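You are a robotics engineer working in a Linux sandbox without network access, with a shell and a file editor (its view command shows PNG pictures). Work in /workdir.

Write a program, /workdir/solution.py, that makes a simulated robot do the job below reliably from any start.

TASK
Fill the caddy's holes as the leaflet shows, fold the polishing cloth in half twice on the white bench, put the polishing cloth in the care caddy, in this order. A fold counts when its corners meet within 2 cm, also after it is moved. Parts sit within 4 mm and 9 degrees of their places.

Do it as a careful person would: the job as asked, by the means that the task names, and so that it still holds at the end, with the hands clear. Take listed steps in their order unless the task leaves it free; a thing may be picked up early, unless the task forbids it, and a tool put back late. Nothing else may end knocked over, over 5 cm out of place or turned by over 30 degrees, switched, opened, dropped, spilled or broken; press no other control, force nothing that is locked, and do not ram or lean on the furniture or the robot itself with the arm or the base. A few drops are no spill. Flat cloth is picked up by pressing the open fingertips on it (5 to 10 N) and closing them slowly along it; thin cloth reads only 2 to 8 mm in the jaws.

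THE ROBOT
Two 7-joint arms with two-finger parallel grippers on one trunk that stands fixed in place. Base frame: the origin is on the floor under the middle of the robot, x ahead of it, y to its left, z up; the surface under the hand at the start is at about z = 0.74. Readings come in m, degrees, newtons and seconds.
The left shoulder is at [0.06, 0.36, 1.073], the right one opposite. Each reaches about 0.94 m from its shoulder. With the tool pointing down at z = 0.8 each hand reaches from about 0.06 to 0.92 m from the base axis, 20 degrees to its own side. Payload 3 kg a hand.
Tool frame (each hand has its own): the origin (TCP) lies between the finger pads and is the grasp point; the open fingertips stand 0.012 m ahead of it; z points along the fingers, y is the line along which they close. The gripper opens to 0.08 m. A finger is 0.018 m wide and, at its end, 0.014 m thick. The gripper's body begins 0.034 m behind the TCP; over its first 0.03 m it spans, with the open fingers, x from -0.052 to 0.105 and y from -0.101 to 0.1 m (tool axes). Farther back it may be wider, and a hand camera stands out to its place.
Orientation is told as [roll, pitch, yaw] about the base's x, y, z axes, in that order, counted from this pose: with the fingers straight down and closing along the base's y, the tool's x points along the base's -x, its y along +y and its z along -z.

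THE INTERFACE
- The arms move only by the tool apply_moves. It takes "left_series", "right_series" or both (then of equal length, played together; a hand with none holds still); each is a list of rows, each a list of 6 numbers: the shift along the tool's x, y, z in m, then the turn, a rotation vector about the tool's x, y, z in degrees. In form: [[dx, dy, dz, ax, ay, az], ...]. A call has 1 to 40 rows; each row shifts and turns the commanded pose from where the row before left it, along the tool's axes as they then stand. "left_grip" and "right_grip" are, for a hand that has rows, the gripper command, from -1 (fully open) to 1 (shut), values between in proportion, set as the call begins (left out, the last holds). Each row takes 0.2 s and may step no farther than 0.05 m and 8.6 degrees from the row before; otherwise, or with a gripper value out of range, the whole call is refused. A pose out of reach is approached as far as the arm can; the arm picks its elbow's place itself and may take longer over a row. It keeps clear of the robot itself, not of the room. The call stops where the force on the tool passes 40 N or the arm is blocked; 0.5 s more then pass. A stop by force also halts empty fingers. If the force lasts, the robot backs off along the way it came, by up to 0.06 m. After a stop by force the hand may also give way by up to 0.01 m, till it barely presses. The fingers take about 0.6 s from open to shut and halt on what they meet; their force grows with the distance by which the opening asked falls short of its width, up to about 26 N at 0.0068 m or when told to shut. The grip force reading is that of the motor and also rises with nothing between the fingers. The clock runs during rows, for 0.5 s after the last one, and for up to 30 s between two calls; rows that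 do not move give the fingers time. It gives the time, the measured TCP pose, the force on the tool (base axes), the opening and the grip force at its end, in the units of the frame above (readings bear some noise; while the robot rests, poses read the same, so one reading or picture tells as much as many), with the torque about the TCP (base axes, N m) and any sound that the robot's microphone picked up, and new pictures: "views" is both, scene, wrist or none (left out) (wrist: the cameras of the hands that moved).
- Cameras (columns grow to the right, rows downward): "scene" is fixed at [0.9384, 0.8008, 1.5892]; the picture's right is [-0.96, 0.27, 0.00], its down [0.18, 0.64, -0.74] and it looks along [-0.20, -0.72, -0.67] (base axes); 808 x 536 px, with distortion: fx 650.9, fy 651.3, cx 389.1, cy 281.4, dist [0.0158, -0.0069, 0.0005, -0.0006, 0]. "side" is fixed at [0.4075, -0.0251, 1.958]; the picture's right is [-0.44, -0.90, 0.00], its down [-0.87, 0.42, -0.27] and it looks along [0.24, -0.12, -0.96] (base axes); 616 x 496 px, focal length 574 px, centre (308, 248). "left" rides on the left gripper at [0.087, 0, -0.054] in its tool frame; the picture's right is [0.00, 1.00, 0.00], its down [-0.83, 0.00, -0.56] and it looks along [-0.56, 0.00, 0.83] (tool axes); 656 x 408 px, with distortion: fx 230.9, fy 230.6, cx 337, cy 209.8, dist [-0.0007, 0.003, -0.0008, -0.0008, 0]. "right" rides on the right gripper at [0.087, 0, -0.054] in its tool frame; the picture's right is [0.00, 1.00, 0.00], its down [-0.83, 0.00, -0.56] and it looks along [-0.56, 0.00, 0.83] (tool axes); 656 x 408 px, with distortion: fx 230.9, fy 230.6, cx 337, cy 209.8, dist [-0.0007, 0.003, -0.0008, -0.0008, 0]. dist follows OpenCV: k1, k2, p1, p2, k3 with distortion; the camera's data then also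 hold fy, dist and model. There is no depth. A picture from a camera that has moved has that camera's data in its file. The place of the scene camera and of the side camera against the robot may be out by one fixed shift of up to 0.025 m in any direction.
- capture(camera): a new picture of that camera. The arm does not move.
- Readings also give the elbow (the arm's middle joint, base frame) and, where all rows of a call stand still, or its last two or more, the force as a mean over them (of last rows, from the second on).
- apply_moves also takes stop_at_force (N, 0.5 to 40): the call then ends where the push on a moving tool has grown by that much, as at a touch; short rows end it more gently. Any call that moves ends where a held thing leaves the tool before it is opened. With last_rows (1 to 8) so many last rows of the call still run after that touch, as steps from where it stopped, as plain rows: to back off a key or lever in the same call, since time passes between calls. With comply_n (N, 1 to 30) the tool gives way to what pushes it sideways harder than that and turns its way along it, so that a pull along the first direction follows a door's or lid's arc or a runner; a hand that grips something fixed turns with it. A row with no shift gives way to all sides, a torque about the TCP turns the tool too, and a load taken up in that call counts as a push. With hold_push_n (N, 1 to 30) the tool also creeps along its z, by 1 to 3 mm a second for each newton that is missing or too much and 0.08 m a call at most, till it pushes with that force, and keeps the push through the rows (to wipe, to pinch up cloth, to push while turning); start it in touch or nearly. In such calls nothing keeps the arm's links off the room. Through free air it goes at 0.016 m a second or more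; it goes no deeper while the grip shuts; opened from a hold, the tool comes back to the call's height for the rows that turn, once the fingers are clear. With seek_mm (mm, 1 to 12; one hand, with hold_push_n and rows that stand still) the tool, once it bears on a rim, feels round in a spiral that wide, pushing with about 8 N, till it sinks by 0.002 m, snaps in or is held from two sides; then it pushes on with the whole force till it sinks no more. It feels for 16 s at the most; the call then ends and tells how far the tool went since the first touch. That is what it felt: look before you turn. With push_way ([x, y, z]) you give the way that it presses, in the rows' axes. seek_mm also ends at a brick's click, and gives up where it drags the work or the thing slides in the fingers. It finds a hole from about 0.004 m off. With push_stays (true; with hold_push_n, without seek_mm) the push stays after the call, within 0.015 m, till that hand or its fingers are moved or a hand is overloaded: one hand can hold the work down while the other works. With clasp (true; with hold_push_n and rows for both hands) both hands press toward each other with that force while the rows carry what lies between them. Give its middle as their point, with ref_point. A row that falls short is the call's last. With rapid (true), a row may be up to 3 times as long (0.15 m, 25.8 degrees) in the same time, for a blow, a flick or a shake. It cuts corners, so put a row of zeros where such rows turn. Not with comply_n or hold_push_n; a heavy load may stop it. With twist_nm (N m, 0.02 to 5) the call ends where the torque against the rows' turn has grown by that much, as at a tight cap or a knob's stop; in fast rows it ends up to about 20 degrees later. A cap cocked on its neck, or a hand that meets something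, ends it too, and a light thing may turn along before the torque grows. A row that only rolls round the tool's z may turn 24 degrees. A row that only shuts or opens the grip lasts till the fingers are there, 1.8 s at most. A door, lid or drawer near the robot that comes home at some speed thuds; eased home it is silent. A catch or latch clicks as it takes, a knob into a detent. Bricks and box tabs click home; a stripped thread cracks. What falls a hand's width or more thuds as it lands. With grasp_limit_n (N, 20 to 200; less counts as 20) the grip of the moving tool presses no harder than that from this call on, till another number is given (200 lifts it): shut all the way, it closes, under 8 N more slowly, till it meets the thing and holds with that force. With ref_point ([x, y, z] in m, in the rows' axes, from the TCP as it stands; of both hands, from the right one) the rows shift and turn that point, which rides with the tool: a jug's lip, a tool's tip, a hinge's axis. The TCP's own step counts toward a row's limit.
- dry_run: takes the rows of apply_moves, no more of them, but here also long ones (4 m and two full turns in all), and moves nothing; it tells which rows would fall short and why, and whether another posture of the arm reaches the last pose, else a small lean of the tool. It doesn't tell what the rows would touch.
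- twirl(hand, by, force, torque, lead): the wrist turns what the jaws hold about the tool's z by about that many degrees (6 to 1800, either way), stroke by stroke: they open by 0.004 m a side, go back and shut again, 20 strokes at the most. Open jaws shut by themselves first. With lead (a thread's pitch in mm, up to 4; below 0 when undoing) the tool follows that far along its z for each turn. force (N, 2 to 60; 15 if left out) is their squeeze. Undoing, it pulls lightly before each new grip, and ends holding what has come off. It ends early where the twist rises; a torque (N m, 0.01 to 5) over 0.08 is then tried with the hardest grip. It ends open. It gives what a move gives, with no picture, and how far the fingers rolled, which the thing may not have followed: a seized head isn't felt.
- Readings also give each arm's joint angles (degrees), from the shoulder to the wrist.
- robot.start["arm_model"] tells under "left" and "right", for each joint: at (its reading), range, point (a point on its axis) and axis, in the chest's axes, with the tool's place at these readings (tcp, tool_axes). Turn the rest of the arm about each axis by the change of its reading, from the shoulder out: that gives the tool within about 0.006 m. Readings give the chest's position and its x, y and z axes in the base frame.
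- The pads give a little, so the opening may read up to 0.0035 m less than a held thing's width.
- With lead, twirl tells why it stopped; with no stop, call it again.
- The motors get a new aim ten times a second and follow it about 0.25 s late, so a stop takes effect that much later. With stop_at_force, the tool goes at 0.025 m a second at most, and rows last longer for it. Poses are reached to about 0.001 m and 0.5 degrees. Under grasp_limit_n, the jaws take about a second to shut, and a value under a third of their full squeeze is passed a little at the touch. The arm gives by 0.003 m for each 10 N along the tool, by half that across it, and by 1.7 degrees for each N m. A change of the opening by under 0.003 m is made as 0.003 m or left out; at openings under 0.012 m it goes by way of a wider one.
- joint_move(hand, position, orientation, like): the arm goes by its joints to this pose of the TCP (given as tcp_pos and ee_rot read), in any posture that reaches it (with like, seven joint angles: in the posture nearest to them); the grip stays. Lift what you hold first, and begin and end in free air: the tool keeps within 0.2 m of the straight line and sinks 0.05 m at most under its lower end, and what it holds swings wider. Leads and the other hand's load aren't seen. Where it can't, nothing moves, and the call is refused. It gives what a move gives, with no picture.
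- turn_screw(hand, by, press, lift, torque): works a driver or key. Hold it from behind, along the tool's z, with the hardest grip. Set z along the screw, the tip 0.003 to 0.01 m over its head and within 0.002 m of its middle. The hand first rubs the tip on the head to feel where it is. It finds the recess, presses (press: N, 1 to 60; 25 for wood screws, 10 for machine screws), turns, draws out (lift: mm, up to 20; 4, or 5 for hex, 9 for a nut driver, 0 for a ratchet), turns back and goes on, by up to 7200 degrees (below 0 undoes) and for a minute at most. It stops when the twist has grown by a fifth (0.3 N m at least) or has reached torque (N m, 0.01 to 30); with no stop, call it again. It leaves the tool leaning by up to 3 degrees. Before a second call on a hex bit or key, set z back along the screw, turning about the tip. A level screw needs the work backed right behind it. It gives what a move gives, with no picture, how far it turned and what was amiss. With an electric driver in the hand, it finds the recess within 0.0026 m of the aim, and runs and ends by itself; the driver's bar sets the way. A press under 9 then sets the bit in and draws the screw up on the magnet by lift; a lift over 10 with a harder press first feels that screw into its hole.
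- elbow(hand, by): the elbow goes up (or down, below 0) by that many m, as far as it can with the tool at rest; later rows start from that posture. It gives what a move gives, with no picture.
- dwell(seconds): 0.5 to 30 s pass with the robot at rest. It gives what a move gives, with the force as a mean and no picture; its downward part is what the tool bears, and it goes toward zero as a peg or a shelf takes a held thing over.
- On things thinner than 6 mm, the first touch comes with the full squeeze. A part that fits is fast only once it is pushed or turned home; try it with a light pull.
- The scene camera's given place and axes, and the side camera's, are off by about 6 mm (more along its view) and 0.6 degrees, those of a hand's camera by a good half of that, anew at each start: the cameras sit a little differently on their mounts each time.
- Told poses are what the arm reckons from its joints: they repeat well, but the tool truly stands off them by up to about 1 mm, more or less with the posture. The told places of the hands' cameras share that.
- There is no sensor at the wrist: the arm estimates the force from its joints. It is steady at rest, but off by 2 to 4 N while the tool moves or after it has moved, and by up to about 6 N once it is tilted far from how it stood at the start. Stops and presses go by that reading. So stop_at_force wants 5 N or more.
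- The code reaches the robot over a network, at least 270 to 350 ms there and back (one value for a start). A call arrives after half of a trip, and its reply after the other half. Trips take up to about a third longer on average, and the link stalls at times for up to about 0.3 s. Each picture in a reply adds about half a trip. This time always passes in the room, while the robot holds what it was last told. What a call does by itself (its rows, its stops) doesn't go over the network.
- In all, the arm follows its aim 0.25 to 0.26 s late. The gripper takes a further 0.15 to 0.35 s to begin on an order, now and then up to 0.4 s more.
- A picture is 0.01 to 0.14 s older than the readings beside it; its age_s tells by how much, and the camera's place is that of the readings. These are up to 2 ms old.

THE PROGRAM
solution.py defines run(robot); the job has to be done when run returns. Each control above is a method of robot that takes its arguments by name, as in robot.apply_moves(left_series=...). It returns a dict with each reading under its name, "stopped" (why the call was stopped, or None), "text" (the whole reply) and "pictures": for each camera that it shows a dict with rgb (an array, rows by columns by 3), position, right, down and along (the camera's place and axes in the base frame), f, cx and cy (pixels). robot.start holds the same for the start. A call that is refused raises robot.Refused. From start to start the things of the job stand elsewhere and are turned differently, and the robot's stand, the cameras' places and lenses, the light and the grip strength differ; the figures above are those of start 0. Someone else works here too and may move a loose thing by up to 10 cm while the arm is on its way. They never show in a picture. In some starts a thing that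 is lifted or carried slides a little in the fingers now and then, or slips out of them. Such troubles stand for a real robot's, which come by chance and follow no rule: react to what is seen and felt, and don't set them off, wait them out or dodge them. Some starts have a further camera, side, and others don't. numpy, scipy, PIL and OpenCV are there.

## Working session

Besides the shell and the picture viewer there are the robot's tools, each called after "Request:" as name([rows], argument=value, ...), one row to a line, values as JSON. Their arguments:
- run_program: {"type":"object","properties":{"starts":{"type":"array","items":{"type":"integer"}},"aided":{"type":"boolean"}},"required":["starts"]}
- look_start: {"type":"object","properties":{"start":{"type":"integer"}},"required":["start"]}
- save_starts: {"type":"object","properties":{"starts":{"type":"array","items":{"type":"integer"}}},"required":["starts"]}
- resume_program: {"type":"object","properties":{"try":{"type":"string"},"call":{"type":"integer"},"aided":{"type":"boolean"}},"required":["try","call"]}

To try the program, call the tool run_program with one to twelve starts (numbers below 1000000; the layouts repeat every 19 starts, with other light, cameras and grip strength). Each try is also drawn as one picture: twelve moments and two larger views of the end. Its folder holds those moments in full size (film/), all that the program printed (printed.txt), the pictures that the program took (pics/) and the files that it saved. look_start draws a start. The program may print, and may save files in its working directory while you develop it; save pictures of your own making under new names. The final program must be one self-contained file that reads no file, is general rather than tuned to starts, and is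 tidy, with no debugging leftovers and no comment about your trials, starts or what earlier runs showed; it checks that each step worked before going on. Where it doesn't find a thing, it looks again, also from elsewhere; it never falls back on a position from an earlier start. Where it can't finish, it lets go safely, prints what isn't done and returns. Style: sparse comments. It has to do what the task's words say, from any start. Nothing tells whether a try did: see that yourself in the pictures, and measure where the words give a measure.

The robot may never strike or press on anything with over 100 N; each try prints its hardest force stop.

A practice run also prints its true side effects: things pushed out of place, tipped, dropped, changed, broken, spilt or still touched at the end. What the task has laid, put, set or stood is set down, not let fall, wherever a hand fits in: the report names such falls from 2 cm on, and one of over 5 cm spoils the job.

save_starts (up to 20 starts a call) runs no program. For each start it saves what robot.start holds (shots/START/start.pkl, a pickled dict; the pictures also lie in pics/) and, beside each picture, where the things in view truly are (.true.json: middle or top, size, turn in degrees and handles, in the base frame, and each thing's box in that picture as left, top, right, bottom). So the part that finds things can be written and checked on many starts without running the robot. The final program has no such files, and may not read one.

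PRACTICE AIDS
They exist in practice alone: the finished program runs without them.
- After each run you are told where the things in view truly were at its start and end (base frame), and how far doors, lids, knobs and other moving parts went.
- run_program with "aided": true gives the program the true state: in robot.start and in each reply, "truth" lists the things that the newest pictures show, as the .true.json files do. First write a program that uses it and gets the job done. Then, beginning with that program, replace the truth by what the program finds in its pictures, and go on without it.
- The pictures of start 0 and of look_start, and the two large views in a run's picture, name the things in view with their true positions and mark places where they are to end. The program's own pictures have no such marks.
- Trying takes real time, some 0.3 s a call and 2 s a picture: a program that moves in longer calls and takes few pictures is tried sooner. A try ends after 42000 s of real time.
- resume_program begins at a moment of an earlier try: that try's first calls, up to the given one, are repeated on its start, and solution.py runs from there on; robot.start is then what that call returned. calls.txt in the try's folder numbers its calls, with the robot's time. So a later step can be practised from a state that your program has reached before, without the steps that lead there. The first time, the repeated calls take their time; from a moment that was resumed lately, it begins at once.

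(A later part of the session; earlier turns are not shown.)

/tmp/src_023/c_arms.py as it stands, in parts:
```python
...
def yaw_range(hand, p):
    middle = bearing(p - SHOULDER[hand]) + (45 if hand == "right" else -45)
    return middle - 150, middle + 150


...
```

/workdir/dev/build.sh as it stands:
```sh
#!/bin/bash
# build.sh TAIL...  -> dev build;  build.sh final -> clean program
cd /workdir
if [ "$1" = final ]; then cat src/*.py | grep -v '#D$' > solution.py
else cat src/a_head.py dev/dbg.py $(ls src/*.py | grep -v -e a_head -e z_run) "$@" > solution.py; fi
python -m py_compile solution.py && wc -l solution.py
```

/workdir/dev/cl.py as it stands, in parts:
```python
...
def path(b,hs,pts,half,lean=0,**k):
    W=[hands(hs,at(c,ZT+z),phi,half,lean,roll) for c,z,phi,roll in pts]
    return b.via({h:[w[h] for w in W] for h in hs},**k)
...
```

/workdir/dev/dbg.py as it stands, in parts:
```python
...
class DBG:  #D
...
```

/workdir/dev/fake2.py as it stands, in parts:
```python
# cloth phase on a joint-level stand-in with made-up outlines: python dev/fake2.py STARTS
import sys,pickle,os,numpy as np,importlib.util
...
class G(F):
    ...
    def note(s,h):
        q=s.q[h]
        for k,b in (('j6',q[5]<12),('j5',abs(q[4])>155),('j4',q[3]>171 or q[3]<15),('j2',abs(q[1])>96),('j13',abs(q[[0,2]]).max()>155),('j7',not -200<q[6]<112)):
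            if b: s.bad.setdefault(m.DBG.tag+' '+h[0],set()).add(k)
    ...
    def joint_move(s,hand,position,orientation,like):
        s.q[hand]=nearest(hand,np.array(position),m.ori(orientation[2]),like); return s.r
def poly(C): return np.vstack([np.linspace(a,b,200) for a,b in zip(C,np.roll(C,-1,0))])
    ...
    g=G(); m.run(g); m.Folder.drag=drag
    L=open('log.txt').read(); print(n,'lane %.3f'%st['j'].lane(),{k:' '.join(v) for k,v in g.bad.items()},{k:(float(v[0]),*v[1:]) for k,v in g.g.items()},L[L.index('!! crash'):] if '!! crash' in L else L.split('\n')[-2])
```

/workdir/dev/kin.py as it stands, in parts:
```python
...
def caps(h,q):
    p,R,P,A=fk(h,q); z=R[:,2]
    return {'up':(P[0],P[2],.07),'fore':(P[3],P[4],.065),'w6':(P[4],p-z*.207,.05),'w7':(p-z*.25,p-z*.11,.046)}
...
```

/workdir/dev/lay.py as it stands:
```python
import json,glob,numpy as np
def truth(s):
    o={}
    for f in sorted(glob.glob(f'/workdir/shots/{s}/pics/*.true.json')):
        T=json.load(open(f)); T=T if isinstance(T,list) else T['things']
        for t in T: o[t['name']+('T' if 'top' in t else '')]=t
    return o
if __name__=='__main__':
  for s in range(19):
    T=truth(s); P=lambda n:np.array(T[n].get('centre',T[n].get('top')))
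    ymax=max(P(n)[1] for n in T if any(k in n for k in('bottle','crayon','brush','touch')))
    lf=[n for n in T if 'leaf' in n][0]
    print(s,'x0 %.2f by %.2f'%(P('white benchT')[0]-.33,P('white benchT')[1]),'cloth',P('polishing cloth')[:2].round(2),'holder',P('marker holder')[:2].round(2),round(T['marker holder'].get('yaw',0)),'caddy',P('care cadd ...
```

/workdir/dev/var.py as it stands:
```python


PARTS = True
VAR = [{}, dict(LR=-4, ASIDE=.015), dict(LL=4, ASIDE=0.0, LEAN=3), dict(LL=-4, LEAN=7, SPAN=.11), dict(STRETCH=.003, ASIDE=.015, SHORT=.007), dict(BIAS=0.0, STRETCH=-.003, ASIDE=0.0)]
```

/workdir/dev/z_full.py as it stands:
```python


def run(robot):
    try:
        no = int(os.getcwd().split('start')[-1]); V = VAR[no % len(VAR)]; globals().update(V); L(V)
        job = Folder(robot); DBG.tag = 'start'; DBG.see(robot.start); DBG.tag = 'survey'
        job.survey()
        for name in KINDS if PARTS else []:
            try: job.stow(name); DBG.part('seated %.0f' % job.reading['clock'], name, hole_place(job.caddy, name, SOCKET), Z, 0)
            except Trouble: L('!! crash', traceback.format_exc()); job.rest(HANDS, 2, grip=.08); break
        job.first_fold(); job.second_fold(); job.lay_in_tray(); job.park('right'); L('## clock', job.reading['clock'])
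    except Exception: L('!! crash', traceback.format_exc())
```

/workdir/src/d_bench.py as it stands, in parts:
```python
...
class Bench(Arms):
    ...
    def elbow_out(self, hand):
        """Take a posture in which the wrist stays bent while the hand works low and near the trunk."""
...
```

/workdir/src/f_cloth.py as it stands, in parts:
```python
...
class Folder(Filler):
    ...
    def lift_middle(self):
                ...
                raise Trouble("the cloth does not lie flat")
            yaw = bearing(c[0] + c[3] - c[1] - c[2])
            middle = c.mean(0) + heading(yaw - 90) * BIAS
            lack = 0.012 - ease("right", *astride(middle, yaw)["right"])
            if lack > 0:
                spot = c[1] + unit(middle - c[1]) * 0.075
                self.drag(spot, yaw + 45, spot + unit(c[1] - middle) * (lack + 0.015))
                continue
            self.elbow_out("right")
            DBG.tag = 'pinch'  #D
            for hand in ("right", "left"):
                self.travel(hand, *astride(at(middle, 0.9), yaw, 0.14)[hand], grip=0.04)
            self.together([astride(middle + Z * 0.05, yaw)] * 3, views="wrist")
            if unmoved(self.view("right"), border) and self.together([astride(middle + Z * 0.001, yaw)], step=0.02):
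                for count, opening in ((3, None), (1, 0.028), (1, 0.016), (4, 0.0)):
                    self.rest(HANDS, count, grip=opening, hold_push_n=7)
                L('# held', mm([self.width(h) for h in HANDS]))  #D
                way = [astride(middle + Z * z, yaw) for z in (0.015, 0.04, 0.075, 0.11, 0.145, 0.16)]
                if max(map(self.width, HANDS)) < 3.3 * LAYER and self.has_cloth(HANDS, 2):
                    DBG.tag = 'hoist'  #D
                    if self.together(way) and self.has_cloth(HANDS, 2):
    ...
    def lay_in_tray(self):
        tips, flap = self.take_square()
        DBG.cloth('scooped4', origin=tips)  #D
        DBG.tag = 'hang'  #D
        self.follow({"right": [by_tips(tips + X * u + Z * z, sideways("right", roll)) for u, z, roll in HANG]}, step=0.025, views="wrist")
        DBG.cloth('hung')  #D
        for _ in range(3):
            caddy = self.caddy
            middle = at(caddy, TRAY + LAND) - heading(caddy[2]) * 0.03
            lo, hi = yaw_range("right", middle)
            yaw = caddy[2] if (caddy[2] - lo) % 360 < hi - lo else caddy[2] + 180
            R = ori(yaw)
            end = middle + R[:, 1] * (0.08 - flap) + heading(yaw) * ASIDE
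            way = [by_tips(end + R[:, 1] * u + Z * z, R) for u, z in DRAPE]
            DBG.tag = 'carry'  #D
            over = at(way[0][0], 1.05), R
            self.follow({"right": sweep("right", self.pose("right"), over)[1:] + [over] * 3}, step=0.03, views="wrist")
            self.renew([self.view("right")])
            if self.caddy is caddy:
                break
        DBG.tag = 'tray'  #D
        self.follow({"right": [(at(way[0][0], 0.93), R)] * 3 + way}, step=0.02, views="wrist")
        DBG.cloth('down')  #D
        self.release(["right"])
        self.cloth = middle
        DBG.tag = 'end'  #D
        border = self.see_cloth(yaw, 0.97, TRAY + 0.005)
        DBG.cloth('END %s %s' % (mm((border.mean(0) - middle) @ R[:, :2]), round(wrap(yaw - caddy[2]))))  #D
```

```bash
cd /workdir; python - <<'E'
s=open('src/f_cloth.py').read()
s=s.replace("""            self.elbow_out("right")
            DBG.tag = 'pinch'""","""            for hand in ("right", "left"):
                self.elbow_out(hand)
            DBG.tag = 'pinch'""")
open('src/f_cloth.py','w').write(s)
s=open('dev/fake2.py').read()
s=s.replace("like); return s.r","like); s.r[hand+'_joint angles']=s.q[hand]; return s.r")
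open('dev/fake2.py','w').write(s)
E
dev/build.sh dev/var.py dev/z_full.py; time python dev/fake2.py $(seq 0 18); grep -E "^  (ready|pinch|hoist|lay|apart)" /tmp/f_start16/log.txt | sed 's/F \[.*\] w/w/' | cut -c1-200 | tail -32
```

```text
1351 solution.py
0 lane -0.001 {} {} ## clock 158.79999999999973
1 lane -0.018 {} {} ## clock 160.39999999999964
2 lane 0.005 {} {} ## clock 159.99999999999966
3 lane 0.019 {} {} ## clock 160.19999999999965
4 lane -0.020 {} {} ## clock 161.59999999999957
5 lane 0.014 {} {} ## clock 160.39999999999964
6 lane -0.020 {'tray r': 'j7', 'loose r': 'j7'} {} ## clock 163.59999999999945
7 lane -0.020 {} {} ## clock 160.9999999999996
8 lane 0.094 {} {} ## clock 161.79999999999956
9 lane -0.020 {} {} ## clock 159.1999999999997
10 lane -0.020 {} {} ## clock 159.3999999999997
11 lane -0.006 {} {} ## clock 159.59999999999968
12 lane -0.020 {} {} ## clock 160.39999999999964
13 lane 0.035 {} {} ## clock 161.79999999999956
14 lane 0.010 {} {} ## clock 160.39999999999964
15 lane 0.055 {} {} ## clock 160.7999999999996
16 lane 0.104 {} {'hoist': (0.014, 'fore', 'w6'), 'lay': (0.021, 'fore', 'w6')} ## clock 174.599999999999
17 lane 0.083 {'to scoop l': 'j4', 'carry r': 'j7', 'tray r': 'j7', 'loose r': 'j7'} {} ## clock 163.99999999999943
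18 lane 0.055 {'tray r': 'j7'} {'hoist': (0.026, 'fore', 'w6')} ## clock 164.5999999999994
  ready r [0.4997, -0.1196, 1.0005] [0.0, 0.0, 89.9] w 0.08 35.99999999999999 J [7, -3, 22, 133, 1, 50, -62]  
  ready r [0.4997, -0.1196, 1.0005] [0.0, 0.0, 89.9] w 0.08 35.99999999999999 J [-59, 52, 98, 129, -55, 73, -23]  
  ready l [0.4998, 0.2998, 1.0002] [0.0, 0.0, -90.1] w 0.08 38.600000000000016 J [17, -12, -9, 144, -2, 49, -80]  
  ready l [0.4998, 0.2998, 1.0002] [0.0, 0.0, -90.1] w 0.08 38.600000000000016 J [-87, 63, 106, 138, -61, 80, -38]  
  pinch r [0.6946, 0.0729, 0.9117] [0.0, 0.0, 93.9] w 0.04 41.80000000000005 J [2, 71, 66, 61, -61, 80, -38]  
  pinch l [0.678, 0.352, 0.912] [0.0, 0.0, -86.5] w 0.04 44.60000000000007 J [-63, 67, 81, 107, -69, 76, -47]  
  pinch l [0.6786, 0.3427, 0.8031] [0.0, 0.0, -86.5] w 0.04 46.400000000000084 J [-58, 73, 71, 105, -78, 68, -45]  
  pinch r [0.6946, 0.0813, 0.8031] [0.0, 0.0, 93.6] w 0.04 46.400000000000084 J [5, 80, 61, 57, -65, 73, -38]  
  pinch l [0.6786, 0.3427, 0.7539] [0.0, 0.0, -86.5] w 0.04 47.80000000000009 J [-56, 77, 67, 103, -81, 65, -44]  
  pinch r [0.6946, 0.0813, 0.7539] [0.0, 0.0, 93.6] w 0.04 47.80000000000009 J [7, 84, 59, 54, -66, 70, -39]  
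  pinch l [0.6786, 0.3427, 0.7539] [0.0, 0.0, -86.5] w 0.04 49.200000000000095 J [-56, 77, 67, 103, -81, 65, -44]  
  pinch r [0.6946, 0.0813, 0.7539] [0.0, 0.0, 93.6] w 0.04 49.200000000000095 J [7, 84, 59, 54, -66, 70, -39]  
  pinch l [0.6786, 0.3427, 0.7539] [0.0, 0.0, -86.5] w 0.028 50.200000000000095 J [-56, 77, 67, 103, -81, 65, -44]  
  pinch r [0.6946, 0.0813, 0.7539] [0.0, 0.0, 93.6] w 0.028 50.200000000000095 J [7, 84, 59, 54, -66, 70, -39]  
  pinch l [0.6786, 0.3427, 0.7539] [0.0, 0.0, -86.5] w 0.016 51.200000000000095 J [-56, 77, 67, 103, -81, 65, -44]  
  pinch r [0.6946, 0.0813, 0.7539] [0.0, 0.0, 93.6] w 0.016 51.200000000000095 J [7, 84, 59, 54, -66, 70, -39]  
  pinch l [0.6786, 0.3427, 0.7539] [0.0, 0.0, -86.5] w 0.002 52.800000000000104 J [-56, 77, 67, 103, -81, 65, -44]  
  pinch r [0.6946, 0.0813, 0.7539] [0.0, 0.0, 93.6] w 0.002 52.800000000000104 J [7, 84, 59, 54, -66, 70, -39]  
  hoist l [0.6787, 0.3428, 0.913] [0.0, 0.0, -86.5] w 0.002 54.80000000000012 J [-62, 66, 81, 106, -69, 76, -47]  
  hoist r [0.6947, 0.0813, 0.913] [0.0, 0.0, 93.5] w 0.002 54.80000000000012 J [4, 71, 66, 58, -61, 81, -38]  
  hoist l [0.7738, 0.2793, 0.913] [0.0, 0.0, 179.9] w 0.002 58.80000000000016 J [-41, 76, 81, 79, -75, 84, -143]  
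  hoist r [0.5123, 0.2796, 0.913] [0.0, 0.0, -0.1] w 0.002 58.80000000000016 J [29, 69, 57, 53, -52, 79, 72]  
  lay l [0.774, 0.1144, 0.7615] [0.0, 0.0, -180.0] w 0.002 61.20000000000018 J [-17, 89, 73, 63, -81, 75, -136]  
  lay r [0.512, 0.1144, 0.7615] [0.0, 0.0, 0.0] w 0.002 61.20000000000018 J [2, 64, 52, 96, -62, 54, 80]  
  apart l [0.7139, 0.3943, 0.9816] [0.0, 0.0, -89.7] w 0.05 68.80000000000025 J [-62, 65, 85, 95, -65, 83, -59]  
  apart r [0.6122, 0.0547, 1.0011] [0.0, 0.0, 90.3] w 0.05 68.80000000000025 J [-14, 59, 77, 85, -58, 82, -25]  
  ready r [0.5001, -0.1197, 0.9996] [0.0, -0.2, 90.0] w 0.08 78.00000000000033 J [-58, 54, 98, 129, -57, 74, -22]  
  ready r [0.5001, -0.1197, 0.9996] [0.0, -0.2, 90.0] w 0.08 78.00000000000033 J [-59, 52, 98, 129, -55, 73, -23]  
  ready l [0.5002, 0.3, 1.0] [0.0, 0.0, -89.8] w 0.08 80.60000000000035 J [-88, 61, 106, 138, -59, 78, -39]  
  ready l [0.5002, 0.3, 1.0] [0.0, 0.0, -89.8] w 0.08 80.60000000000035 J [-87, 63, 106, 138, -61, 80, -38]  
  ready r [0.4998, -0.1203, 0.9999] [0.0, -0.1, 90.0] w 0.08 133.80000000000047 J [-59, 50, 98, 129, -54, 71, -24]  
  ready r [0.4998, -0.1203, 0.9999] [0.0, -0.1, 90.0] w 0.08 133.80000000000047 J [-59, 52, 98, 129, -55, 73, -23]  
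real	0m31.385s
user	0m30.477s
sys	0m0.409s
```

```bash
cd /workdir; python - <<'E'
s=open('src/f_cloth.py').read()
s=s.replace("""            lo, hi = yaw_range("right", middle)
            yaw = caddy[2] if (caddy[2] - lo) % 360 < hi - lo else caddy[2] + 180
""","""            yaw = caddy[2] % 180
""")
open('src/f_cloth.py','w').write(s)
s=open('dev/fake2.py').read()
s=s.replace("        q=s.q[h]\n","        q=s.q[h]; cp=caps(h,q); s.low=min(s.low,*[(round(min(cp[k][0][2],cp[k][1][2])-cp[k][2],3),k,h,m.DBG.tag) for k in('up','fore')]); s.wide=max(s.wide,round(abs(cp['fore'][0][1]),2))\n").replace("s.g={}","s.g={}; s.low=(9,); s.wide=0").replace("fk,gap","fk,gap,caps").replace("in g.g.items()},","in g.g.items()},g.low,g.wide,")
open('dev/fake2.py','w').write(s)
E
dev/build.sh dev/var.py dev/z_full.py; time python dev/fake2.py $(seq 0 18); python - <<'E'
import sys; sys.path.insert(0,'/workdir/dev')
from lay import truth
for n,t in truth(0).items(): print(n,{k:v for k,v in t.items() if k in('centre','top','size','yaw')})
E
```

```text
1350 solution.py
0 lane -0.001 {} {} (np.float64(0.87), 'fore', 'left', 'scoop') 0.64 ## clock 158.79999999999973
1 lane -0.018 {} {} (np.float64(0.882), 'fore', 'left', 'scoop') 0.67 ## clock 160.19999999999965
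2 lane 0.005 {} {} (np.float64(0.88), 'fore', 'left', 'scoop') 0.65 ## clock 159.99999999999966
3 lane 0.019 {} {} (np.float64(0.873), 'fore', 'left', 'scoop') 0.65 ## clock 160.19999999999965
4 lane -0.020 {} {} (np.float64(0.872), 'fore', 'left', 'scoop') 0.64 ## clock 161.59999999999957
5 lane 0.014 {} {} (np.float64(0.869), 'fore', 'left', 'scoop') 0.64 ## clock 160.39999999999964
6 lane -0.020 {} {} (np.float64(0.877), 'fore', 'left', 'scoop') 0.64 ## clock 159.1999999999997
7 lane -0.020 {} {} (np.float64(0.872), 'fore', 'left', 'scoop') 0.64 ## clock 160.9999999999996
8 lane 0.094 {} {} (np.float64(0.864), 'fore', 'left', 'scoop') 0.64 ## clock 161.59999999999957
9 lane -0.020 {} {} (np.float64(0.877), 'fore', 'left', 'scoop') 0.64 ## clock 159.1999999999997
10 lane -0.020 {} {} (np.float64(0.882), 'fore', 'left', 'scoop') 0.66 ## clock 159.3999999999997
11 lane -0.006 {} {} (np.float64(0.881), 'fore', 'left', 'scoop') 0.64 ## clock 159.59999999999968
12 lane -0.020 {} {} (np.float64(0.889), 'fore', 'left', 'scoop') 0.69 ## clock 160.19999999999965
13 lane 0.035 {} {} (np.float64(0.867), 'fore', 'left', 'scoop') 0.64 ## clock 161.59999999999957
14 lane 0.010 {} {} (np.float64(0.869), 'fore', 'left', 'scoop') 0.64 ## clock 160.19999999999965
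15 lane 0.055 {} {} (np.float64(0.874), 'fore', 'left', 'scoop') 0.65 ## clock 161.1999999999996
16 lane 0.104 {} {'hoist': (0.014, 'fore', 'w6'), 'lay': (0.021, 'fore', 'w6')} (np.float64(0.856), 'fore', 'left', 'scoop') 0.64 ## clock 173.79999999999905
17 lane 0.083 {'to scoop l': 'j4'} {} (np.float64(0.87), 'fore', 'left', 'scoop') 0.65 ## clock 159.79999999999967
18 lane 0.055 {} {'hoist': (0.026, 'fore', 'w6')} (np.float64(0.861), 'fore', 'left', 'scoop') 0.64 ## clock 161.1999999999996
care caddy {'centre': [0.638, -0.278, 0.758], 'size': [0.26, 0.27, 0.036], 'yaw': -7.0}
polish bottle {'centre': [0.828, -0.116, 0.798], 'size': [0.042, 0.042, 0.117], 'yaw': 39.0}
oil bottle {'centre': [0.828, -0.026, 0.791], 'size': [0.034, 0.034, 0.102], 'yaw': 158.0}
yellow wax crayon {'centre': [0.697, -0.075, 0.776], 'size': [0.02, 0.02, 0.072], 'yaw': 56.0}
touch-up marker {'centre': [0.55, -0.072, 0.794], 'size': [0.019, 0.019, 0.096], 'yaw': -99.0}
red wax crayon {'centre': [0.752, -0.045, 0.776], 'size': [0.02, 0.02, 0.072], 'yaw': -83.0}
stencil brush {'centre': [0.633, -0.085, 0.797], 'size': [0.016, 0.016, 0.102], 'yaw': -99.0}
polishing cloth {'centre': [0.68, 0.175, 0.74]}
white benchT {'top': [0.81, -0.015, 0.74], 'size': [0.9, 0.66], 'yaw': -90.0}
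care caddyT {'top': [0.635, -0.307, 0.746], 'size': [0.248, 0.199], 'yaw': -7.0}
marker holder {'centre': [0.571, -0.075, 0.75], 'size': [0.036, 0.164, 0.02], 'yaw': -99.0}
real	0m34.384s
user	0m33.658s
sys	0m0.314s
```

View /workdir/start0/pics/000_scene.png

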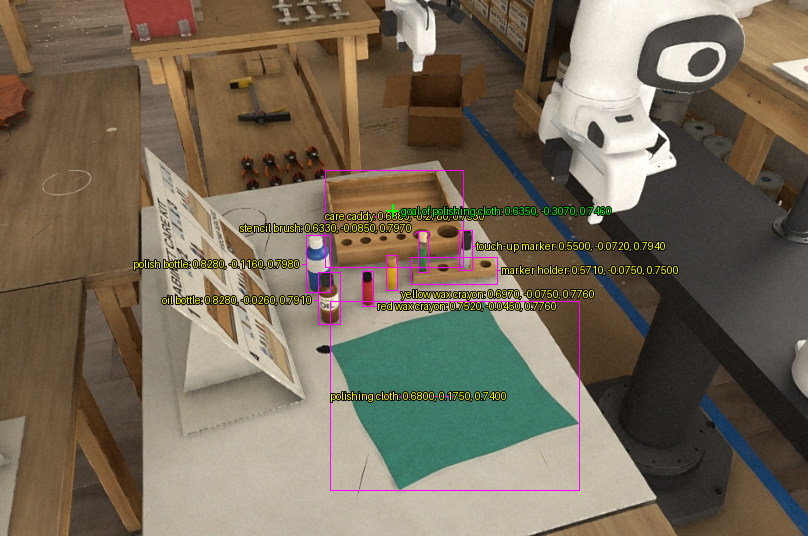

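Request:
run_program(starts=[402,414,415,409,416,404,405,411,400,412,407,401], aided=true)

```text
start 402: the program ran to its end; ended at 522 s after 175 calls; force stops 0; side effects: none; picture: runs/024_start402/film.png
truly, at the start (base frame, m): care caddy middle [0.673, -0.27, 0.758], turned -90.0 degrees; polish bottle middle [0.735, -0.087, 0.798], turned 60.0 degrees; oil bottle middle [0.805, -0.095, 0.791], turned 52.0 degrees; yellow wax crayon middle [0.765, 0.021, 0.776], turned -28.0 degrees; touch-up marker middle [0.569, -0.063, 0.794], turned -78.0 degrees; red wax crayon middle [0.45, 0.027, 0.776], turned -152.0 degrees; stencil brush middle [0.652, -0.046, 0.797], turned -78.0 degrees; polishing cloth middle [0.628, 0.252, 0.74], its own corners [[0.484, 0.421, 0.741], [0.461, 0.119, 0.741], [0.763, 0.09, 0.741], [0.786, 0.391, 0.741]], 100% lying open; white bench top [0.76, 0.035, 0.74], turned -90.0 degrees; care caddy top [0.643, -0.27, 0.746], turned -90.0 degrees; marker holder middle [0.59, -0.059, 0.75], turned -78.0 degrees
truly, at the end (base frame, m): care caddy middle [0.673, -0.27, 0.758], turned -90.0 degrees; polish bottle middle [0.774, -0.171, 0.806], turned 33.0 degrees; oil bottle middle [0.775, -0.225, 0.799], turned 173.0 degrees; yellow wax crayon middle [0.775, -0.376, 0.784], turned -7.0 degrees; touch-up marker middle [0.774, -0.269, 0.796], turned -51.0 degrees; red wax crayon middle [0.774, -0.338, 0.784], turned -165.0 degrees; stencil brush middle [0.775, -0.303, 0.799], turned -50.0 degrees; polishing cloth middle [0.792, -0.626, 0.028], its own corners [[0.84, -0.715, 0.012], [0.856, -0.62, 0.01], [0.803, -0.638, 0.019], [0.754, -0.73, 0.014]], 25% lying open; white bench top [0.76, 0.035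, 0.74], turned -90.0 degrees; care caddy top [0.643, -0.27, 0.746], turned -90.0 degrees; marker holder middle [0.59, -0.059, 0.75], turned -78.0 degrees

start 414: the program ran to its end; ended at 342 s after 122 calls; force stops 0; side effects: care cloth is still touched; picture: runs/024_start414/film.png
truly, at the start (base frame, m): care caddy middle [0.543, -0.198, 0.758], turned -91.0 degrees; polish bottle middle [0.727, -0.121, 0.798], turned 41.0 degrees; oil bottle middle [0.698, 0.069, 0.791], turned -158.0 degrees; yellow wax crayon middle [0.565, 0.069, 0.776], turned 110.0 degrees; touch-up marker middle [0.552, -0.02, 0.794], turned -94.0 degrees; red wax crayon middle [0.462, 0.052, 0.776], turned 54.0 degrees; stencil brush middle [0.636, -0.026, 0.797], turned -94.0 degrees; polishing cloth middle [0.576, 0.249, 0.74], its own corners [[0.41, 0.396, 0.741], [0.429, 0.094, 0.741], [0.732, 0.107, 0.741], [0.713, 0.409, 0.741]], 100% lying open; white bench top [0.71, 0.085, 0.74], turned -90.0 degrees; care caddy top [0.513, -0.197, 0.746], turned -91.0 degrees; marker holder middle [0.573, -0.022, 0.75], turned -94.0 degrees
truly, at the end (base frame, m): care caddy middle [0.543, -0.198, 0.758], turned -91.0 degrees; polish bottle middle [0.647, -0.1, 0.806], turned 14.0 degrees; oil bottle middle [0.644, -0.156, 0.799], turned -102.0 degrees; yellow wax crayon middle [0.644, -0.308, 0.784], turned 133.0 degrees; touch-up marker middle [0.645, -0.197, 0.796], turned -23.0 degrees; red wax crayon middle [0.645, -0.27, 0.784], turned -3.0 degrees; stencil brush middle [0.644, -0.234, 0.799], turned 118.0 degrees; polishing cloth middle [0.483, 0.126, 0.78], its own corners [[0.612, 0.209, 0.741], [0.408, 0.195, 0.885], [0.408, 0.189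, 0.885], [0.61, 0.194, 0.741]], 35% lying open; white bench top [0.71, 0.085, 0.74], turned -90.0 degrees; care caddy top [0.513, -0.197, 0.746], turned -91.0 degrees; marker holder middle [0.573, -0.022, 0.75], turned -94.0 degrees

start 415: the program ran to its end; ended at 473 s after 174 calls; force stops 0; side effects: none; picture: runs/024_start415/film.png
truly, at the start (base frame, m): care caddy middle [0.69, -0.203, 0.758], turned 99.0 degrees; polish bottle middle [0.804, 0.055, 0.798], turned 53.0 degrees; oil bottle middle [0.88, 0.03, 0.791], turned -42.0 degrees; yellow wax crayon middle [0.777, -0.018, 0.776], turned 133.0 degrees; touch-up marker middle [0.6, 0.017, 0.794], turned -75.0 degrees; red wax crayon middle [0.738, 0.076, 0.776], turned 124.0 degrees; stencil brush middle [0.682, 0.038, 0.797], turned -75.0 degrees; polishing cloth middle [0.726, 0.249, 0.74], its own corners [[0.56, 0.396, 0.741], [0.579, 0.094, 0.741], [0.882, 0.107, 0.741], [0.863, 0.409, 0.741]], 100% lying open; white bench top [0.86, 0.085, 0.74], turned -90.0 degrees; care caddy top [0.719, -0.199, 0.746], turned 99.0 degrees; marker holder middle [0.621, 0.022, 0.75], turned -75.0 degrees
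truly, at the end (base frame, m): care caddy middle [0.69, -0.203, 0.758], turned 99.0 degrees; polish bottle middle [0.603, -0.315, 0.806], turned 68.0 degrees; oil bottle middle [0.595, -0.262, 0.799], turned -128.0 degrees; yellow wax crayon middle [0.572, -0.113, 0.784], turned -7.0 degrees; touch-up marker middle [0.59, -0.22, 0.796], turned -125.0 degrees; red wax crayon middle [0.578, -0.148, 0.784], turned 72.0 degrees; stencil brush middle [0.583, -0.184, 0.799], turned -89.0 degrees; polishing cloth middle [0.853, -0.267, 0.766], its own corners [[0.941, -0.221, 0.741], [0.93, -0.244, 0.742], [0.919, -0.258, 0.747], [0.906, -0.207, 0.746]], 17% lying open; white bench top [0.86, 0.085, 0.74], turned -90.0 degrees; care caddy top [0.719, -0.198, 0.746], turned 99.0 degrees

start 409: the program ran to its end; ended at 436 s after 158 calls; force stops 0; side effects: none; picture: runs/024_start409/film.png
truly, at the start (base frame, m): care caddy middle [0.532, -0.333, 0.758], turned -84.0 degrees; polish bottle middle [0.748, -0.244, 0.798], turned -166.0 degrees; oil bottle middle [0.597, -0.123, 0.791], turned 7.0 degrees; yellow wax crayon middle [0.667, -0.088, 0.776], turned -113.0 degrees; touch-up marker middle [0.444, -0.118, 0.794], turned -108.0 degrees; red wax crayon middle [0.745, -0.127, 0.776], turned -141.0 degrees; stencil brush middle [0.524, -0.144, 0.797], turned -108.0 degrees; polishing cloth middle [0.576, 0.099, 0.74], its own corners [[0.41, 0.246, 0.741], [0.429, -0.056, 0.741], [0.732, -0.043, 0.741], [0.713, 0.259, 0.741]], 100% lying open; white bench top [0.71, -0.065, 0.74], turned -90.0 degrees; care caddy top [0.503, -0.337, 0.746], turned -84.0 degrees; marker holder middle [0.464, -0.124, 0.75], turned -108.0 degrees
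truly, at the end (base frame, m): care caddy middle [0.532, -0.333, 0.758], turned -84.0 degrees; polish bottle middle [0.623, -0.224, 0.806], turned 167.0 degrees; oil bottle middle [0.63, -0.278, 0.799], turned -18.0 degrees; yellow wax crayon middle [0.645, -0.429, 0.784], turned -124.0 degrees; touch-up marker middle [0.633, -0.32, 0.796], turned -126.0 degrees; red wax crayon middle [0.641, -0.39, 0.784], turned -113.0 degrees; stencil brush middle [0.638, -0.355, 0.799], turned -100.0 degrees; polishing cloth middle [0.51, -0.318, 0.749], its own corners [[0.576, -0.231, 0.747], [0.578, -0.241, 0.747], [0.574, -0.243, 0.749], [0.562, -0.24, 0.747]], 27% lying open; white bench top [0.71, -0.065, 0.74], turned -90.0 degrees; care caddy top [0.503, -0.337, 0.746], turned -84.0 degrees; leg foot middle [0.75, 0.57, 0.773], turned -90.0 degrees; leg foot middle [0.75, 0.66, 0.773], turned -90.0 degrees; leg tube middle [0.7, 0.742, 0.784], turned -90.0 degrees; leg foot middle [0.84, 0.57, 0.773], turned -90.0 degrees

start 416: the program ran to its end; ended at 278 s after 97 calls; force stops 0; side effects: none; picture: runs/024_start416/film.png
truly, at the start (base frame, m): care caddy middle [0.549, -0.25, 0.758], turned -171.0 degrees; polish bottle middle [0.754, -0.079, 0.798], turned 81.0 degrees; oil bottle middle [0.726, 0.022, 0.791], turned -164.0 degrees; yellow wax crayon middle [0.4, -0.05, 0.776], turned -149.0 degrees; touch-up marker middle [0.518, 0.018, 0.794], turned -93.0 degrees; red wax crayon middle [0.658, -0.06, 0.776], turned 20.0 degrees; stencil brush middle [0.602, 0.013, 0.797], turned -93.0 degrees; polishing cloth middle [0.577, 0.24, 0.74], its own corners [[0.419, 0.395, 0.741], [0.422, 0.093, 0.741], [0.726, 0.091,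 0.741], [0.722, 0.392, 0.741]], 100% lying open; white bench top [0.71, 0.035, 0.74], turned -90.0 degrees; care caddy top [0.544, -0.221, 0.746], turned -171.0 degrees; marker holder middle [0.539, 0.017, 0.75], turned -93.0 degrees; care kit leaflet middle [0.911, 0.058, 0.873], turned -92.0 degrees
truly, at the end (base frame, m): care caddy middle [0.549, -0.25, 0.758], turned -171.0 degrees; polish bottle middle [0.662, -0.336, 0.806], turned 51.0 degrees; oil bottle middle [0.608, -0.344, 0.799], turned -142.0 degrees; yellow wax crayon middle [0.459, -0.368, 0.784], turned -152.0 degrees; touch-up marker middle [0.567, -0.35, 0.796], turned -71.0 degrees; red wax crayon middle [0.495, -0.363, 0.784], turned 104.0 degrees; stencil brush middle [0.53, -0.356, 0.799], turned -69.0 degrees; polishing cloth middle [0.577, 0.24, 0.74], its own corners [[0.419, 0.395, 0.741], [0.422, 0.093, 0.741], [0.726, 0.091, 0.741], [0.722, 0.392, 0.741]], 100% lying open; white bench top [0.71, 0.035, 0.74], turned -90.0 degrees; care caddy top [0.544, -0.221, 0.746], turned -171.0 degrees; marker holder middle [0.539, 0.017, 0.75], turned -93.0 degrees; care kit leaflet middle [0.911, 0.058, 0.873], turned -92.0 degrees; leg foot middle [0.75, 0.67, 0.773], turned -90.0 degrees

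start 404: the program ran to its end; ended at 450 s after 169 calls; force stops 0; side effects: none; picture: runs/024_start404/film.png
truly, at the start (base frame, m): care caddy middle [0.618, -0.276, 0.758], turned -90.0 degrees; polish bottle middle [0.761, -0.083, 0.798], turned 133.0 degrees; oil bottle middle [0.808, -0.174, 0.791], turned 85.0 degrees; yellow wax crayon middle [0.691, -0.034, 0.776], turned 66.0 degrees; touch-up marker middle [0.55, -0.062, 0.794], turned -104.0 degrees; red wax crayon middle [0.674, 0.017, 0.777], turned 117.0 degrees; stencil brush middle [0.632, -0.082, 0.797], turned -104.0 degrees; polishing cloth middle [0.676, 0.149, 0.74], its own corners [[0.51, 0.296, 0.741], [0.529, -0.006, 0.741], [0.832, 0.007, 0.741], [0.813, 0.309, 0.741]], 100% lying open; white bench top [0.81, -0.015, 0.74], turned -90.0 degrees; care caddy top [0.588, -0.277, 0.746], turned -90.0 degrees; marker holder middle [0.57, -0.067, 0.75], turned -104.0 degrees
truly, at the end (base frame, m): care caddy middle [0.618, -0.276, 0.758], turned -90.0 degrees; polish bottle middle [0.72, -0.177, 0.806], turned 106.0 degrees; oil bottle middle [0.719, -0.231, 0.799], turned 121.0 degrees; yellow wax crayon middle [0.72, -0.383, 0.784], turned 88.0 degrees; touch-up marker middle [0.719, -0.273, 0.796], turned -129.0 degrees; red wax crayon middle [0.719, -0.345, 0.784], turned -119.0 degrees; stencil brush middle [0.72, -0.31, 0.799], turned -96.0 degrees; polishing cloth middle [0.589, -0.248, 0.749], its own corners [[0.663, -0.172, 0.747], [0.668, -0.179, 0.748], [0.663, -0.182, 0.749], [0.653, -0.179, 0.747]], 28% lying open; white bench top [0.81, -0.015, 0.74], turned -90.0 degrees; care caddy top [0.588, -0.276, 0.746], turned -90.0 degrees

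start 405: the program ran to its end; ended at 461 s after 171 calls; force stops 0; side effects: none; picture: runs/024_start405/film.png
truly, at the start (base frame, m): care caddy middle [0.621, -0.385, 0.758], turned -177.0 degrees; polish bottle middle [0.683, -0.169, 0.798], turned 58.0 degrees; oil bottle middle [0.779, -0.141, 0.791], turned 28.0 degrees; yellow wax crayon middle [0.446, -0.258, 0.776], turned -115.0 degrees; touch-up marker middle [0.495, -0.168, 0.794], turned -100.0 degrees; red wax crayon middle [0.795, -0.281, 0.776], turned 128.0 degrees; stencil brush middle [0.578, -0.182, 0.797], turned -100.0 degrees; polishing cloth middle [0.634, 0.094, 0.74], its own corners [[0.47, 0.243, 0.741], [0.485, -0.059, 0.741], [0.789, -0.049, 0.741], [0.773, 0.252, 0.741]], 100% lying open; white bench top [0.76, -0.115, 0.74], turned -90.0 degrees; care caddy top [0.62, -0.356, 0.746], turned -177.0 degrees; marker holder middle [0.516, -0.171, 0.75], turned -100.0 degrees
truly, at the end (base frame, m): care caddy middle [0.622, -0.385, 0.758], turned -177.0 degrees; polish bottle middle [0.726, -0.483, 0.806], turned 31.0 degrees; oil bottle middle [0.67, -0.485, 0.799], turned 39.0 degrees; yellow wax crayon middle [0.518, -0.492, 0.784], turned -96.0 degrees; touch-up marker middle [0.63, -0.488, 0.796], turned -78.0 degrees; red wax crayon middle [0.556, -0.49, 0.784], turned -142.0 degrees; stencil brush middle [0.593, -0.489, 0.799], turned -74.0 degrees; polishing cloth middle [0.598, -0.366, 0.751], its own corners [[0.535, -0.289, 0.747], [0.547, -0.279, 0.748], [0.551, -0.283, 0.749], [0.543, -0.296, 0.747]], 26% lying open; white bench top [0.76, -0.115, 0.74], turned -90.0 degrees; care caddy top [0.62, -0.356, 0.746], turned -177.0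 degrees; leg foot middle [0.8, 0.52, 0.773], turned -90.0 degrees; leg foot middle [0.8, 0.61, 0.773], turned -90.0 degrees; leg tube middle [0.75, 0.692, 0.784], turned -90.0 degrees; marker holder middle [0.516, -0.171, 0.75], turned -100.0 degrees

start 411: the program ran to its end; ended at 341 s after 128 calls; force stops 0; side effects: none; picture: runs/024_start411/film.png
truly, at the start (base frame, m): care caddy middle [0.47, -0.315, 0.758], turned -92.0 degrees; polish bottle middle [0.659, -0.123, 0.798], turned 7.0 degrees; oil bottle middle [0.596, -0.125, 0.791], turned -52.0 degrees; yellow wax crayon middle [0.331, -0.103, 0.776], turned 123.0 degrees; touch-up marker middle [0.438, -0.139, 0.794], turned -86.0 degrees; red wax crayon middle [0.39, -0.075, 0.776], turned -10.0 degrees; stencil brush middle [0.522, -0.133, 0.797], turned -86.0 degrees; polishing cloth middle [0.502, 0.105, 0.74], its own corners [[0.347, 0.263, 0.741], [0.344, -0.039, 0.741], [0.648, -0.047, 0.741], [0.65, 0.255, 0.741]], 100% lying open; white bench top [0.66, -0.065, 0.74], turned -90.0 degrees; care caddy top [0.441, -0.314, 0.746], turned -92.0 degrees; marker holder middle [0.459, -0.137, 0.75], turned -86.0 degrees
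truly, at the end (base frame, m): care caddy middle [0.47, -0.315, 0.758], turned -92.0 degrees; polish bottle middle [0.577, -0.219, 0.806], turned -19.0 degrees; oil bottle middle [0.573, -0.274, 0.799], turned -67.0 degrees; yellow wax crayon middle [0.569, -0.425, 0.784], turned 152.0 degrees; touch-up marker middle [0.572, -0.317, 0.796], turned -62.0 degrees; red wax crayon middle [0.57, -0.388, 0.784], turned -53.0 degrees; stencil brush middle [0.571, -0.351, 0.799], turned -80.0 degrees; polishing cloth middle [0.433, 0.047, 0.743], its own corners [[0.571, 0.109, 0.741], [0.443, 0.114, 0.743], [0.425, 0.119, 0.743], [0.561, 0.102, 0.741]], 38% lying open; white bench top [0.66, -0.065, 0.74], turned -90.0 degrees; care caddy top [0.441, -0.314, 0.746], turned -92.0 degrees; marker holder middle [0.459, -0.137, 0.75], turned -86.0 degrees

start 400: the program ran to its end; ended at 559 s after 213 calls; force stops 0; side effects: none; picture: runs/024_start400/film.png
truly, at the start (base frame, m): care caddy middle [0.578, -0.295, 0.758], turned -93.0 degrees; polish bottle middle [0.764, -0.227, 0.798], turned 81.0 degrees; oil bottle middle [0.773, -0.065, 0.791], turned -161.0 degrees; yellow wax crayon middle [0.415, -0.097, 0.776], turned 7.0 degrees; touch-up marker middle [0.584, -0.1, 0.794], turned -78.0 degrees; red wax crayon middle [0.666, -0.023, 0.776], turned 59.0 degrees; stencil brush middle [0.666, -0.082, 0.797], turned -78.0 degrees; polishing cloth middle [0.609, 0.206, 0.74], its own corners [[0.468, 0.377, 0.741], [0.439, 0.077, 0.741], [0.741, 0.042, 0.741], [0.769, 0.342, 0.741]], 100% lying open; white bench top [0.71, -0.015, 0.74], turned -90.0 degrees; care caddy top [0.548, -0.294, 0.746], turned -93.0 degrees; marker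 holder middle [0.604, -0.096, 0.75], turned -78.0 degrees; care kit leaflet middle [0.934, -0.019, 0.873], turned -94.0 degrees
truly, at the end (base frame, m): care caddy middle [0.578, -0.295, 0.758], turned -93.0 degrees; polish bottle middle [0.684, -0.202, 0.806], turned 54.0 degrees; oil bottle middle [0.683, -0.257, 0.799], turned -134.0 degrees; yellow wax crayon middle [0.674, -0.408, 0.784], turned 27.0 degrees; touch-up marker middle [0.68, -0.299, 0.796], turned -47.0 degrees; red wax crayon middle [0.676, -0.37, 0.784], turned 50.0 degrees; stencil brush middle [0.678, -0.334, 0.799], turned -59.0 degrees; polishing cloth middle [0.557, -0.303, 0.749], its own corners [[0.464, -0.35, 0.747], [0.464, -0.347, 0.748], [0.471, -0.347, 0.75], [0.472, -0.346, 0.747]], 27% lying open; white bench top [0.71, -0.015, 0.74], turned -90.0 degrees; care caddy top [0.548, -0.294, 0.746], turned -93.0 degrees; leg foot middle [0.75, 0.62, 0.773], turned -90.0 degrees; leg foot middle [0.75, 0.71, 0.773], turned -90.0 degrees

start 412: the program ran to its end; ended at 516 s after 175 calls; force stops 0; side effects: care cloth on the floor; picture: runs/024_start412/film.png
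truly, at the start (base frame, m): care caddy middle [0.63, -0.242, 0.758], turned -93.0 degrees; polish bottle middle [0.787, -0.046, 0.798], turned -41.0 degrees; oil bottle middle [0.858, -0.123, 0.791], turned -174.0 degrees; yellow wax crayon middle [0.681, 0.02, 0.776], turned -178.0 degrees; touch-up marker middle [0.619, -0.036, 0.794], turned -99.0 degrees; red wax crayon middle [0.511, -0.043, 0.776], turned 3.0 degrees; stencil brush middle [0.702, -0.049, 0.797], turned -99.0 degrees; polishing cloth middle [0.669, 0.25, 0.74], its own corners [[0.543, 0.432, 0.741], [0.489, 0.135, 0.741], [0.787, 0.075, 0.741], [0.84, 0.372, 0.741]], 100% lying open; white bench top [0.81, 0.035, 0.74], turned -90.0 degrees; care caddy top [0.601, -0.24, 0.746], turned -93.0 degrees; marker holder middle [0.64, -0.04, 0.75], turned -99.0 degrees
truly, at the end (base frame, m): care caddy middle [0.63, -0.242, 0.758], turned -93.0 degrees; polish bottle middle [0.738, -0.146, 0.806], turned -67.0 degrees; oil bottle middle [0.735, -0.203, 0.799], turned -147.0 degrees; yellow wax crayon middle [0.728, -0.355, 0.784], turned -148.0 degrees; touch-up marker middle [0.733, -0.243, 0.796], turned -69.0 degrees; red wax crayon middle [0.73, -0.317, 0.784], turned 93.0 degrees; stencil brush middle [0.731, -0.279, 0.799], turned -76.0 degrees; polishing cloth middle [0.531, -0.744, 0.013], its own corners [[0.61, -0.697, 0.001], [0.613, -0.697, 0.001], [0.6, -0.724, 0.004], [0.545, -0.657, 0.005]], 24% lying open; white bench top [0.81, 0.035, 0.74], turned -90.0 degrees; care caddy top [0.601, -0.24, 0.746], turned -93.0 degrees; marker holder middle [0.64, -0.04, 0.75], turned -99.0 degrees
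truly, parts that move: thirteenth concealed hinge arm turns from 0 (shut) to 95 (open) degrees: -0 at the start, -0 to -0 on the way, -0 at the end; ninth concealed hinge arm turns from 0 (shut) to 95 (open) degrees: -0 at the start, -0 to -0 on the way, -0 at the end; fifth concealed hinge arm turns from 0 (shut) to 95 (open) degrees: -0 at the start, -0 to -0 on the way, -0 at the end

start 407: the program ran to its end; ended at 478 s after 170 calls; force stops 1, the hardest at 40 N; side effects: none; picture: runs/024_start407/film.png
truly, at the start (base frame, m): care caddy middle [0.611, -0.185, 0.758], turned -104.0 degrees; polish bottle middle [0.784, 0.058, 0.798], turned -114.0 degrees; oil bottle middle [0.702, 0.076, 0.791], turned -169.0 degrees; yellow wax crayon middle [0.445, 0.161, 0.776], turned 165.0 degrees; touch-up marker middle [0.566, 0.012, 0.794], turned -86.0 degrees; red wax crayon middle [0.518, 0.066, 0.776], turned 115.0 degrees; stencil brush middle [0.649, 0.017, 0.797], turned -86.0 degrees; polishing cloth middle [0.645, 0.283, 0.74], its own corners [[0.485, 0.436, 0.741], [0.492, 0.134, 0.741], [0.796, 0.136, 0.741], [0.788, 0.438, 0.741]], 100% lying open; white bench top [0.76, 0.085, 0.74], turned -90.0 degrees; care caddy top [0.582, -0.178, 0.746], turned -104.0 degrees; marker holder middle [0.587, 0.013, 0.75], turned -86.0 degrees
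truly, at the end (base frame, m): care caddy middle [0.609, -0.185, 0.758], turned -104.0 degrees; polish bottle middle [0.731, -0.113, 0.806], turned -144.0 degrees; oil bottle middle [0.719, -0.166, 0.799], turned 164.0 degrees; yellow wax crayon middle [0.684, -0.315, 0.784], turned 135.0 degrees; touch-up marker middle [0.709, -0.206, 0.796], turned -59.0 degrees; red wax crayon middle [0.692, -0.276, 0.784], turned -170.0 degrees; stencil brush middle [0.7, -0.243, 0.799], turned -67.0 degrees; polishing cloth middle [0.502, -0.173, 0.759], its own corners [[0.433, -0.239, 0.753], [0.432, -0.224, 0.744], [0.429, -0.178, 0.791], [0.439, -0.226, 0.749]], 23% lying open; white bench top [0.76, 0.085, 0.74], turned -90.0 degrees; care caddy top [0.58, -0.178, 0.746], turned -104.0 degrees

start 401: the program ran to its end; ended at 420 s after 151 calls; force stops 0; side effects: none; picture: runs/024_start401/film.png
truly, at the start (base frame, m): care caddy middle [0.567, -0.26, 0.758], turned -89.0 degrees; polish bottle middle [0.743, -0.12, 0.798], turned 4.0 degrees; oil bottle middle [0.77, -0.23, 0.791], turned -113.0 degrees; yellow wax crayon middle [0.679, -0.069, 0.776], turned 134.0 degrees; touch-up marker middle [0.481, -0.066, 0.794], turned -85.0 degrees; red wax crayon middle [0.474, -0.003, 0.776], turned -168.0 degrees; stencil brush middle [0.565, -0.058, 0.797], turned -85.0 degrees; polishing cloth middle [0.579, 0.198, 0.74], its own corners [[0.429, 0.361, 0.741], [0.417, 0.059, 0.741], [0.72, 0.041, 0.741], [0.732, 0.343, 0.741]], 100% lying open; white bench top [0.71, -0.015, 0.74], turned -90.0 degrees; care caddy top [0.537, -0.26, 0.746], turned -89.0 degrees; marker holder middle [0.502, -0.064, 0.75], turned -85.0 degrees
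truly, at the end (base frame, m): care caddy middle [0.567, -0.26, 0.758], turned -89.0 degrees; polish bottle middle [0.669, -0.159, 0.806], turned -17.0 degrees; oil bottle middle [0.668, -0.214, 0.799], turned -61.0 degrees; yellow wax crayon middle [0.67, -0.366, 0.784], turned 139.0 degrees; touch-up marker middle [0.668, -0.255, 0.796], turned -60.0 degrees; red wax crayon middle [0.669, -0.328, 0.784], turned 164.0 degrees; stencil brush middle [0.668, -0.291, 0.799], turned -59.0 degrees; polishing cloth middle [0.538, -0.236, 0.75], its own corners [[0.605, -0.158, 0.748], [0.614, -0.162, 0.747], [0.609, -0.162, 0.751], [0.599, -0.168, 0.747]], 27% lying open; white bench top [0.71, -0.015, 0.74], turned -90.0 degrees; care caddy top [0.537, -0.26, 0.746], turned -89.0 degrees; leg foot middle [0.75, 0.62, 0.773], turned -90.0 degrees
```

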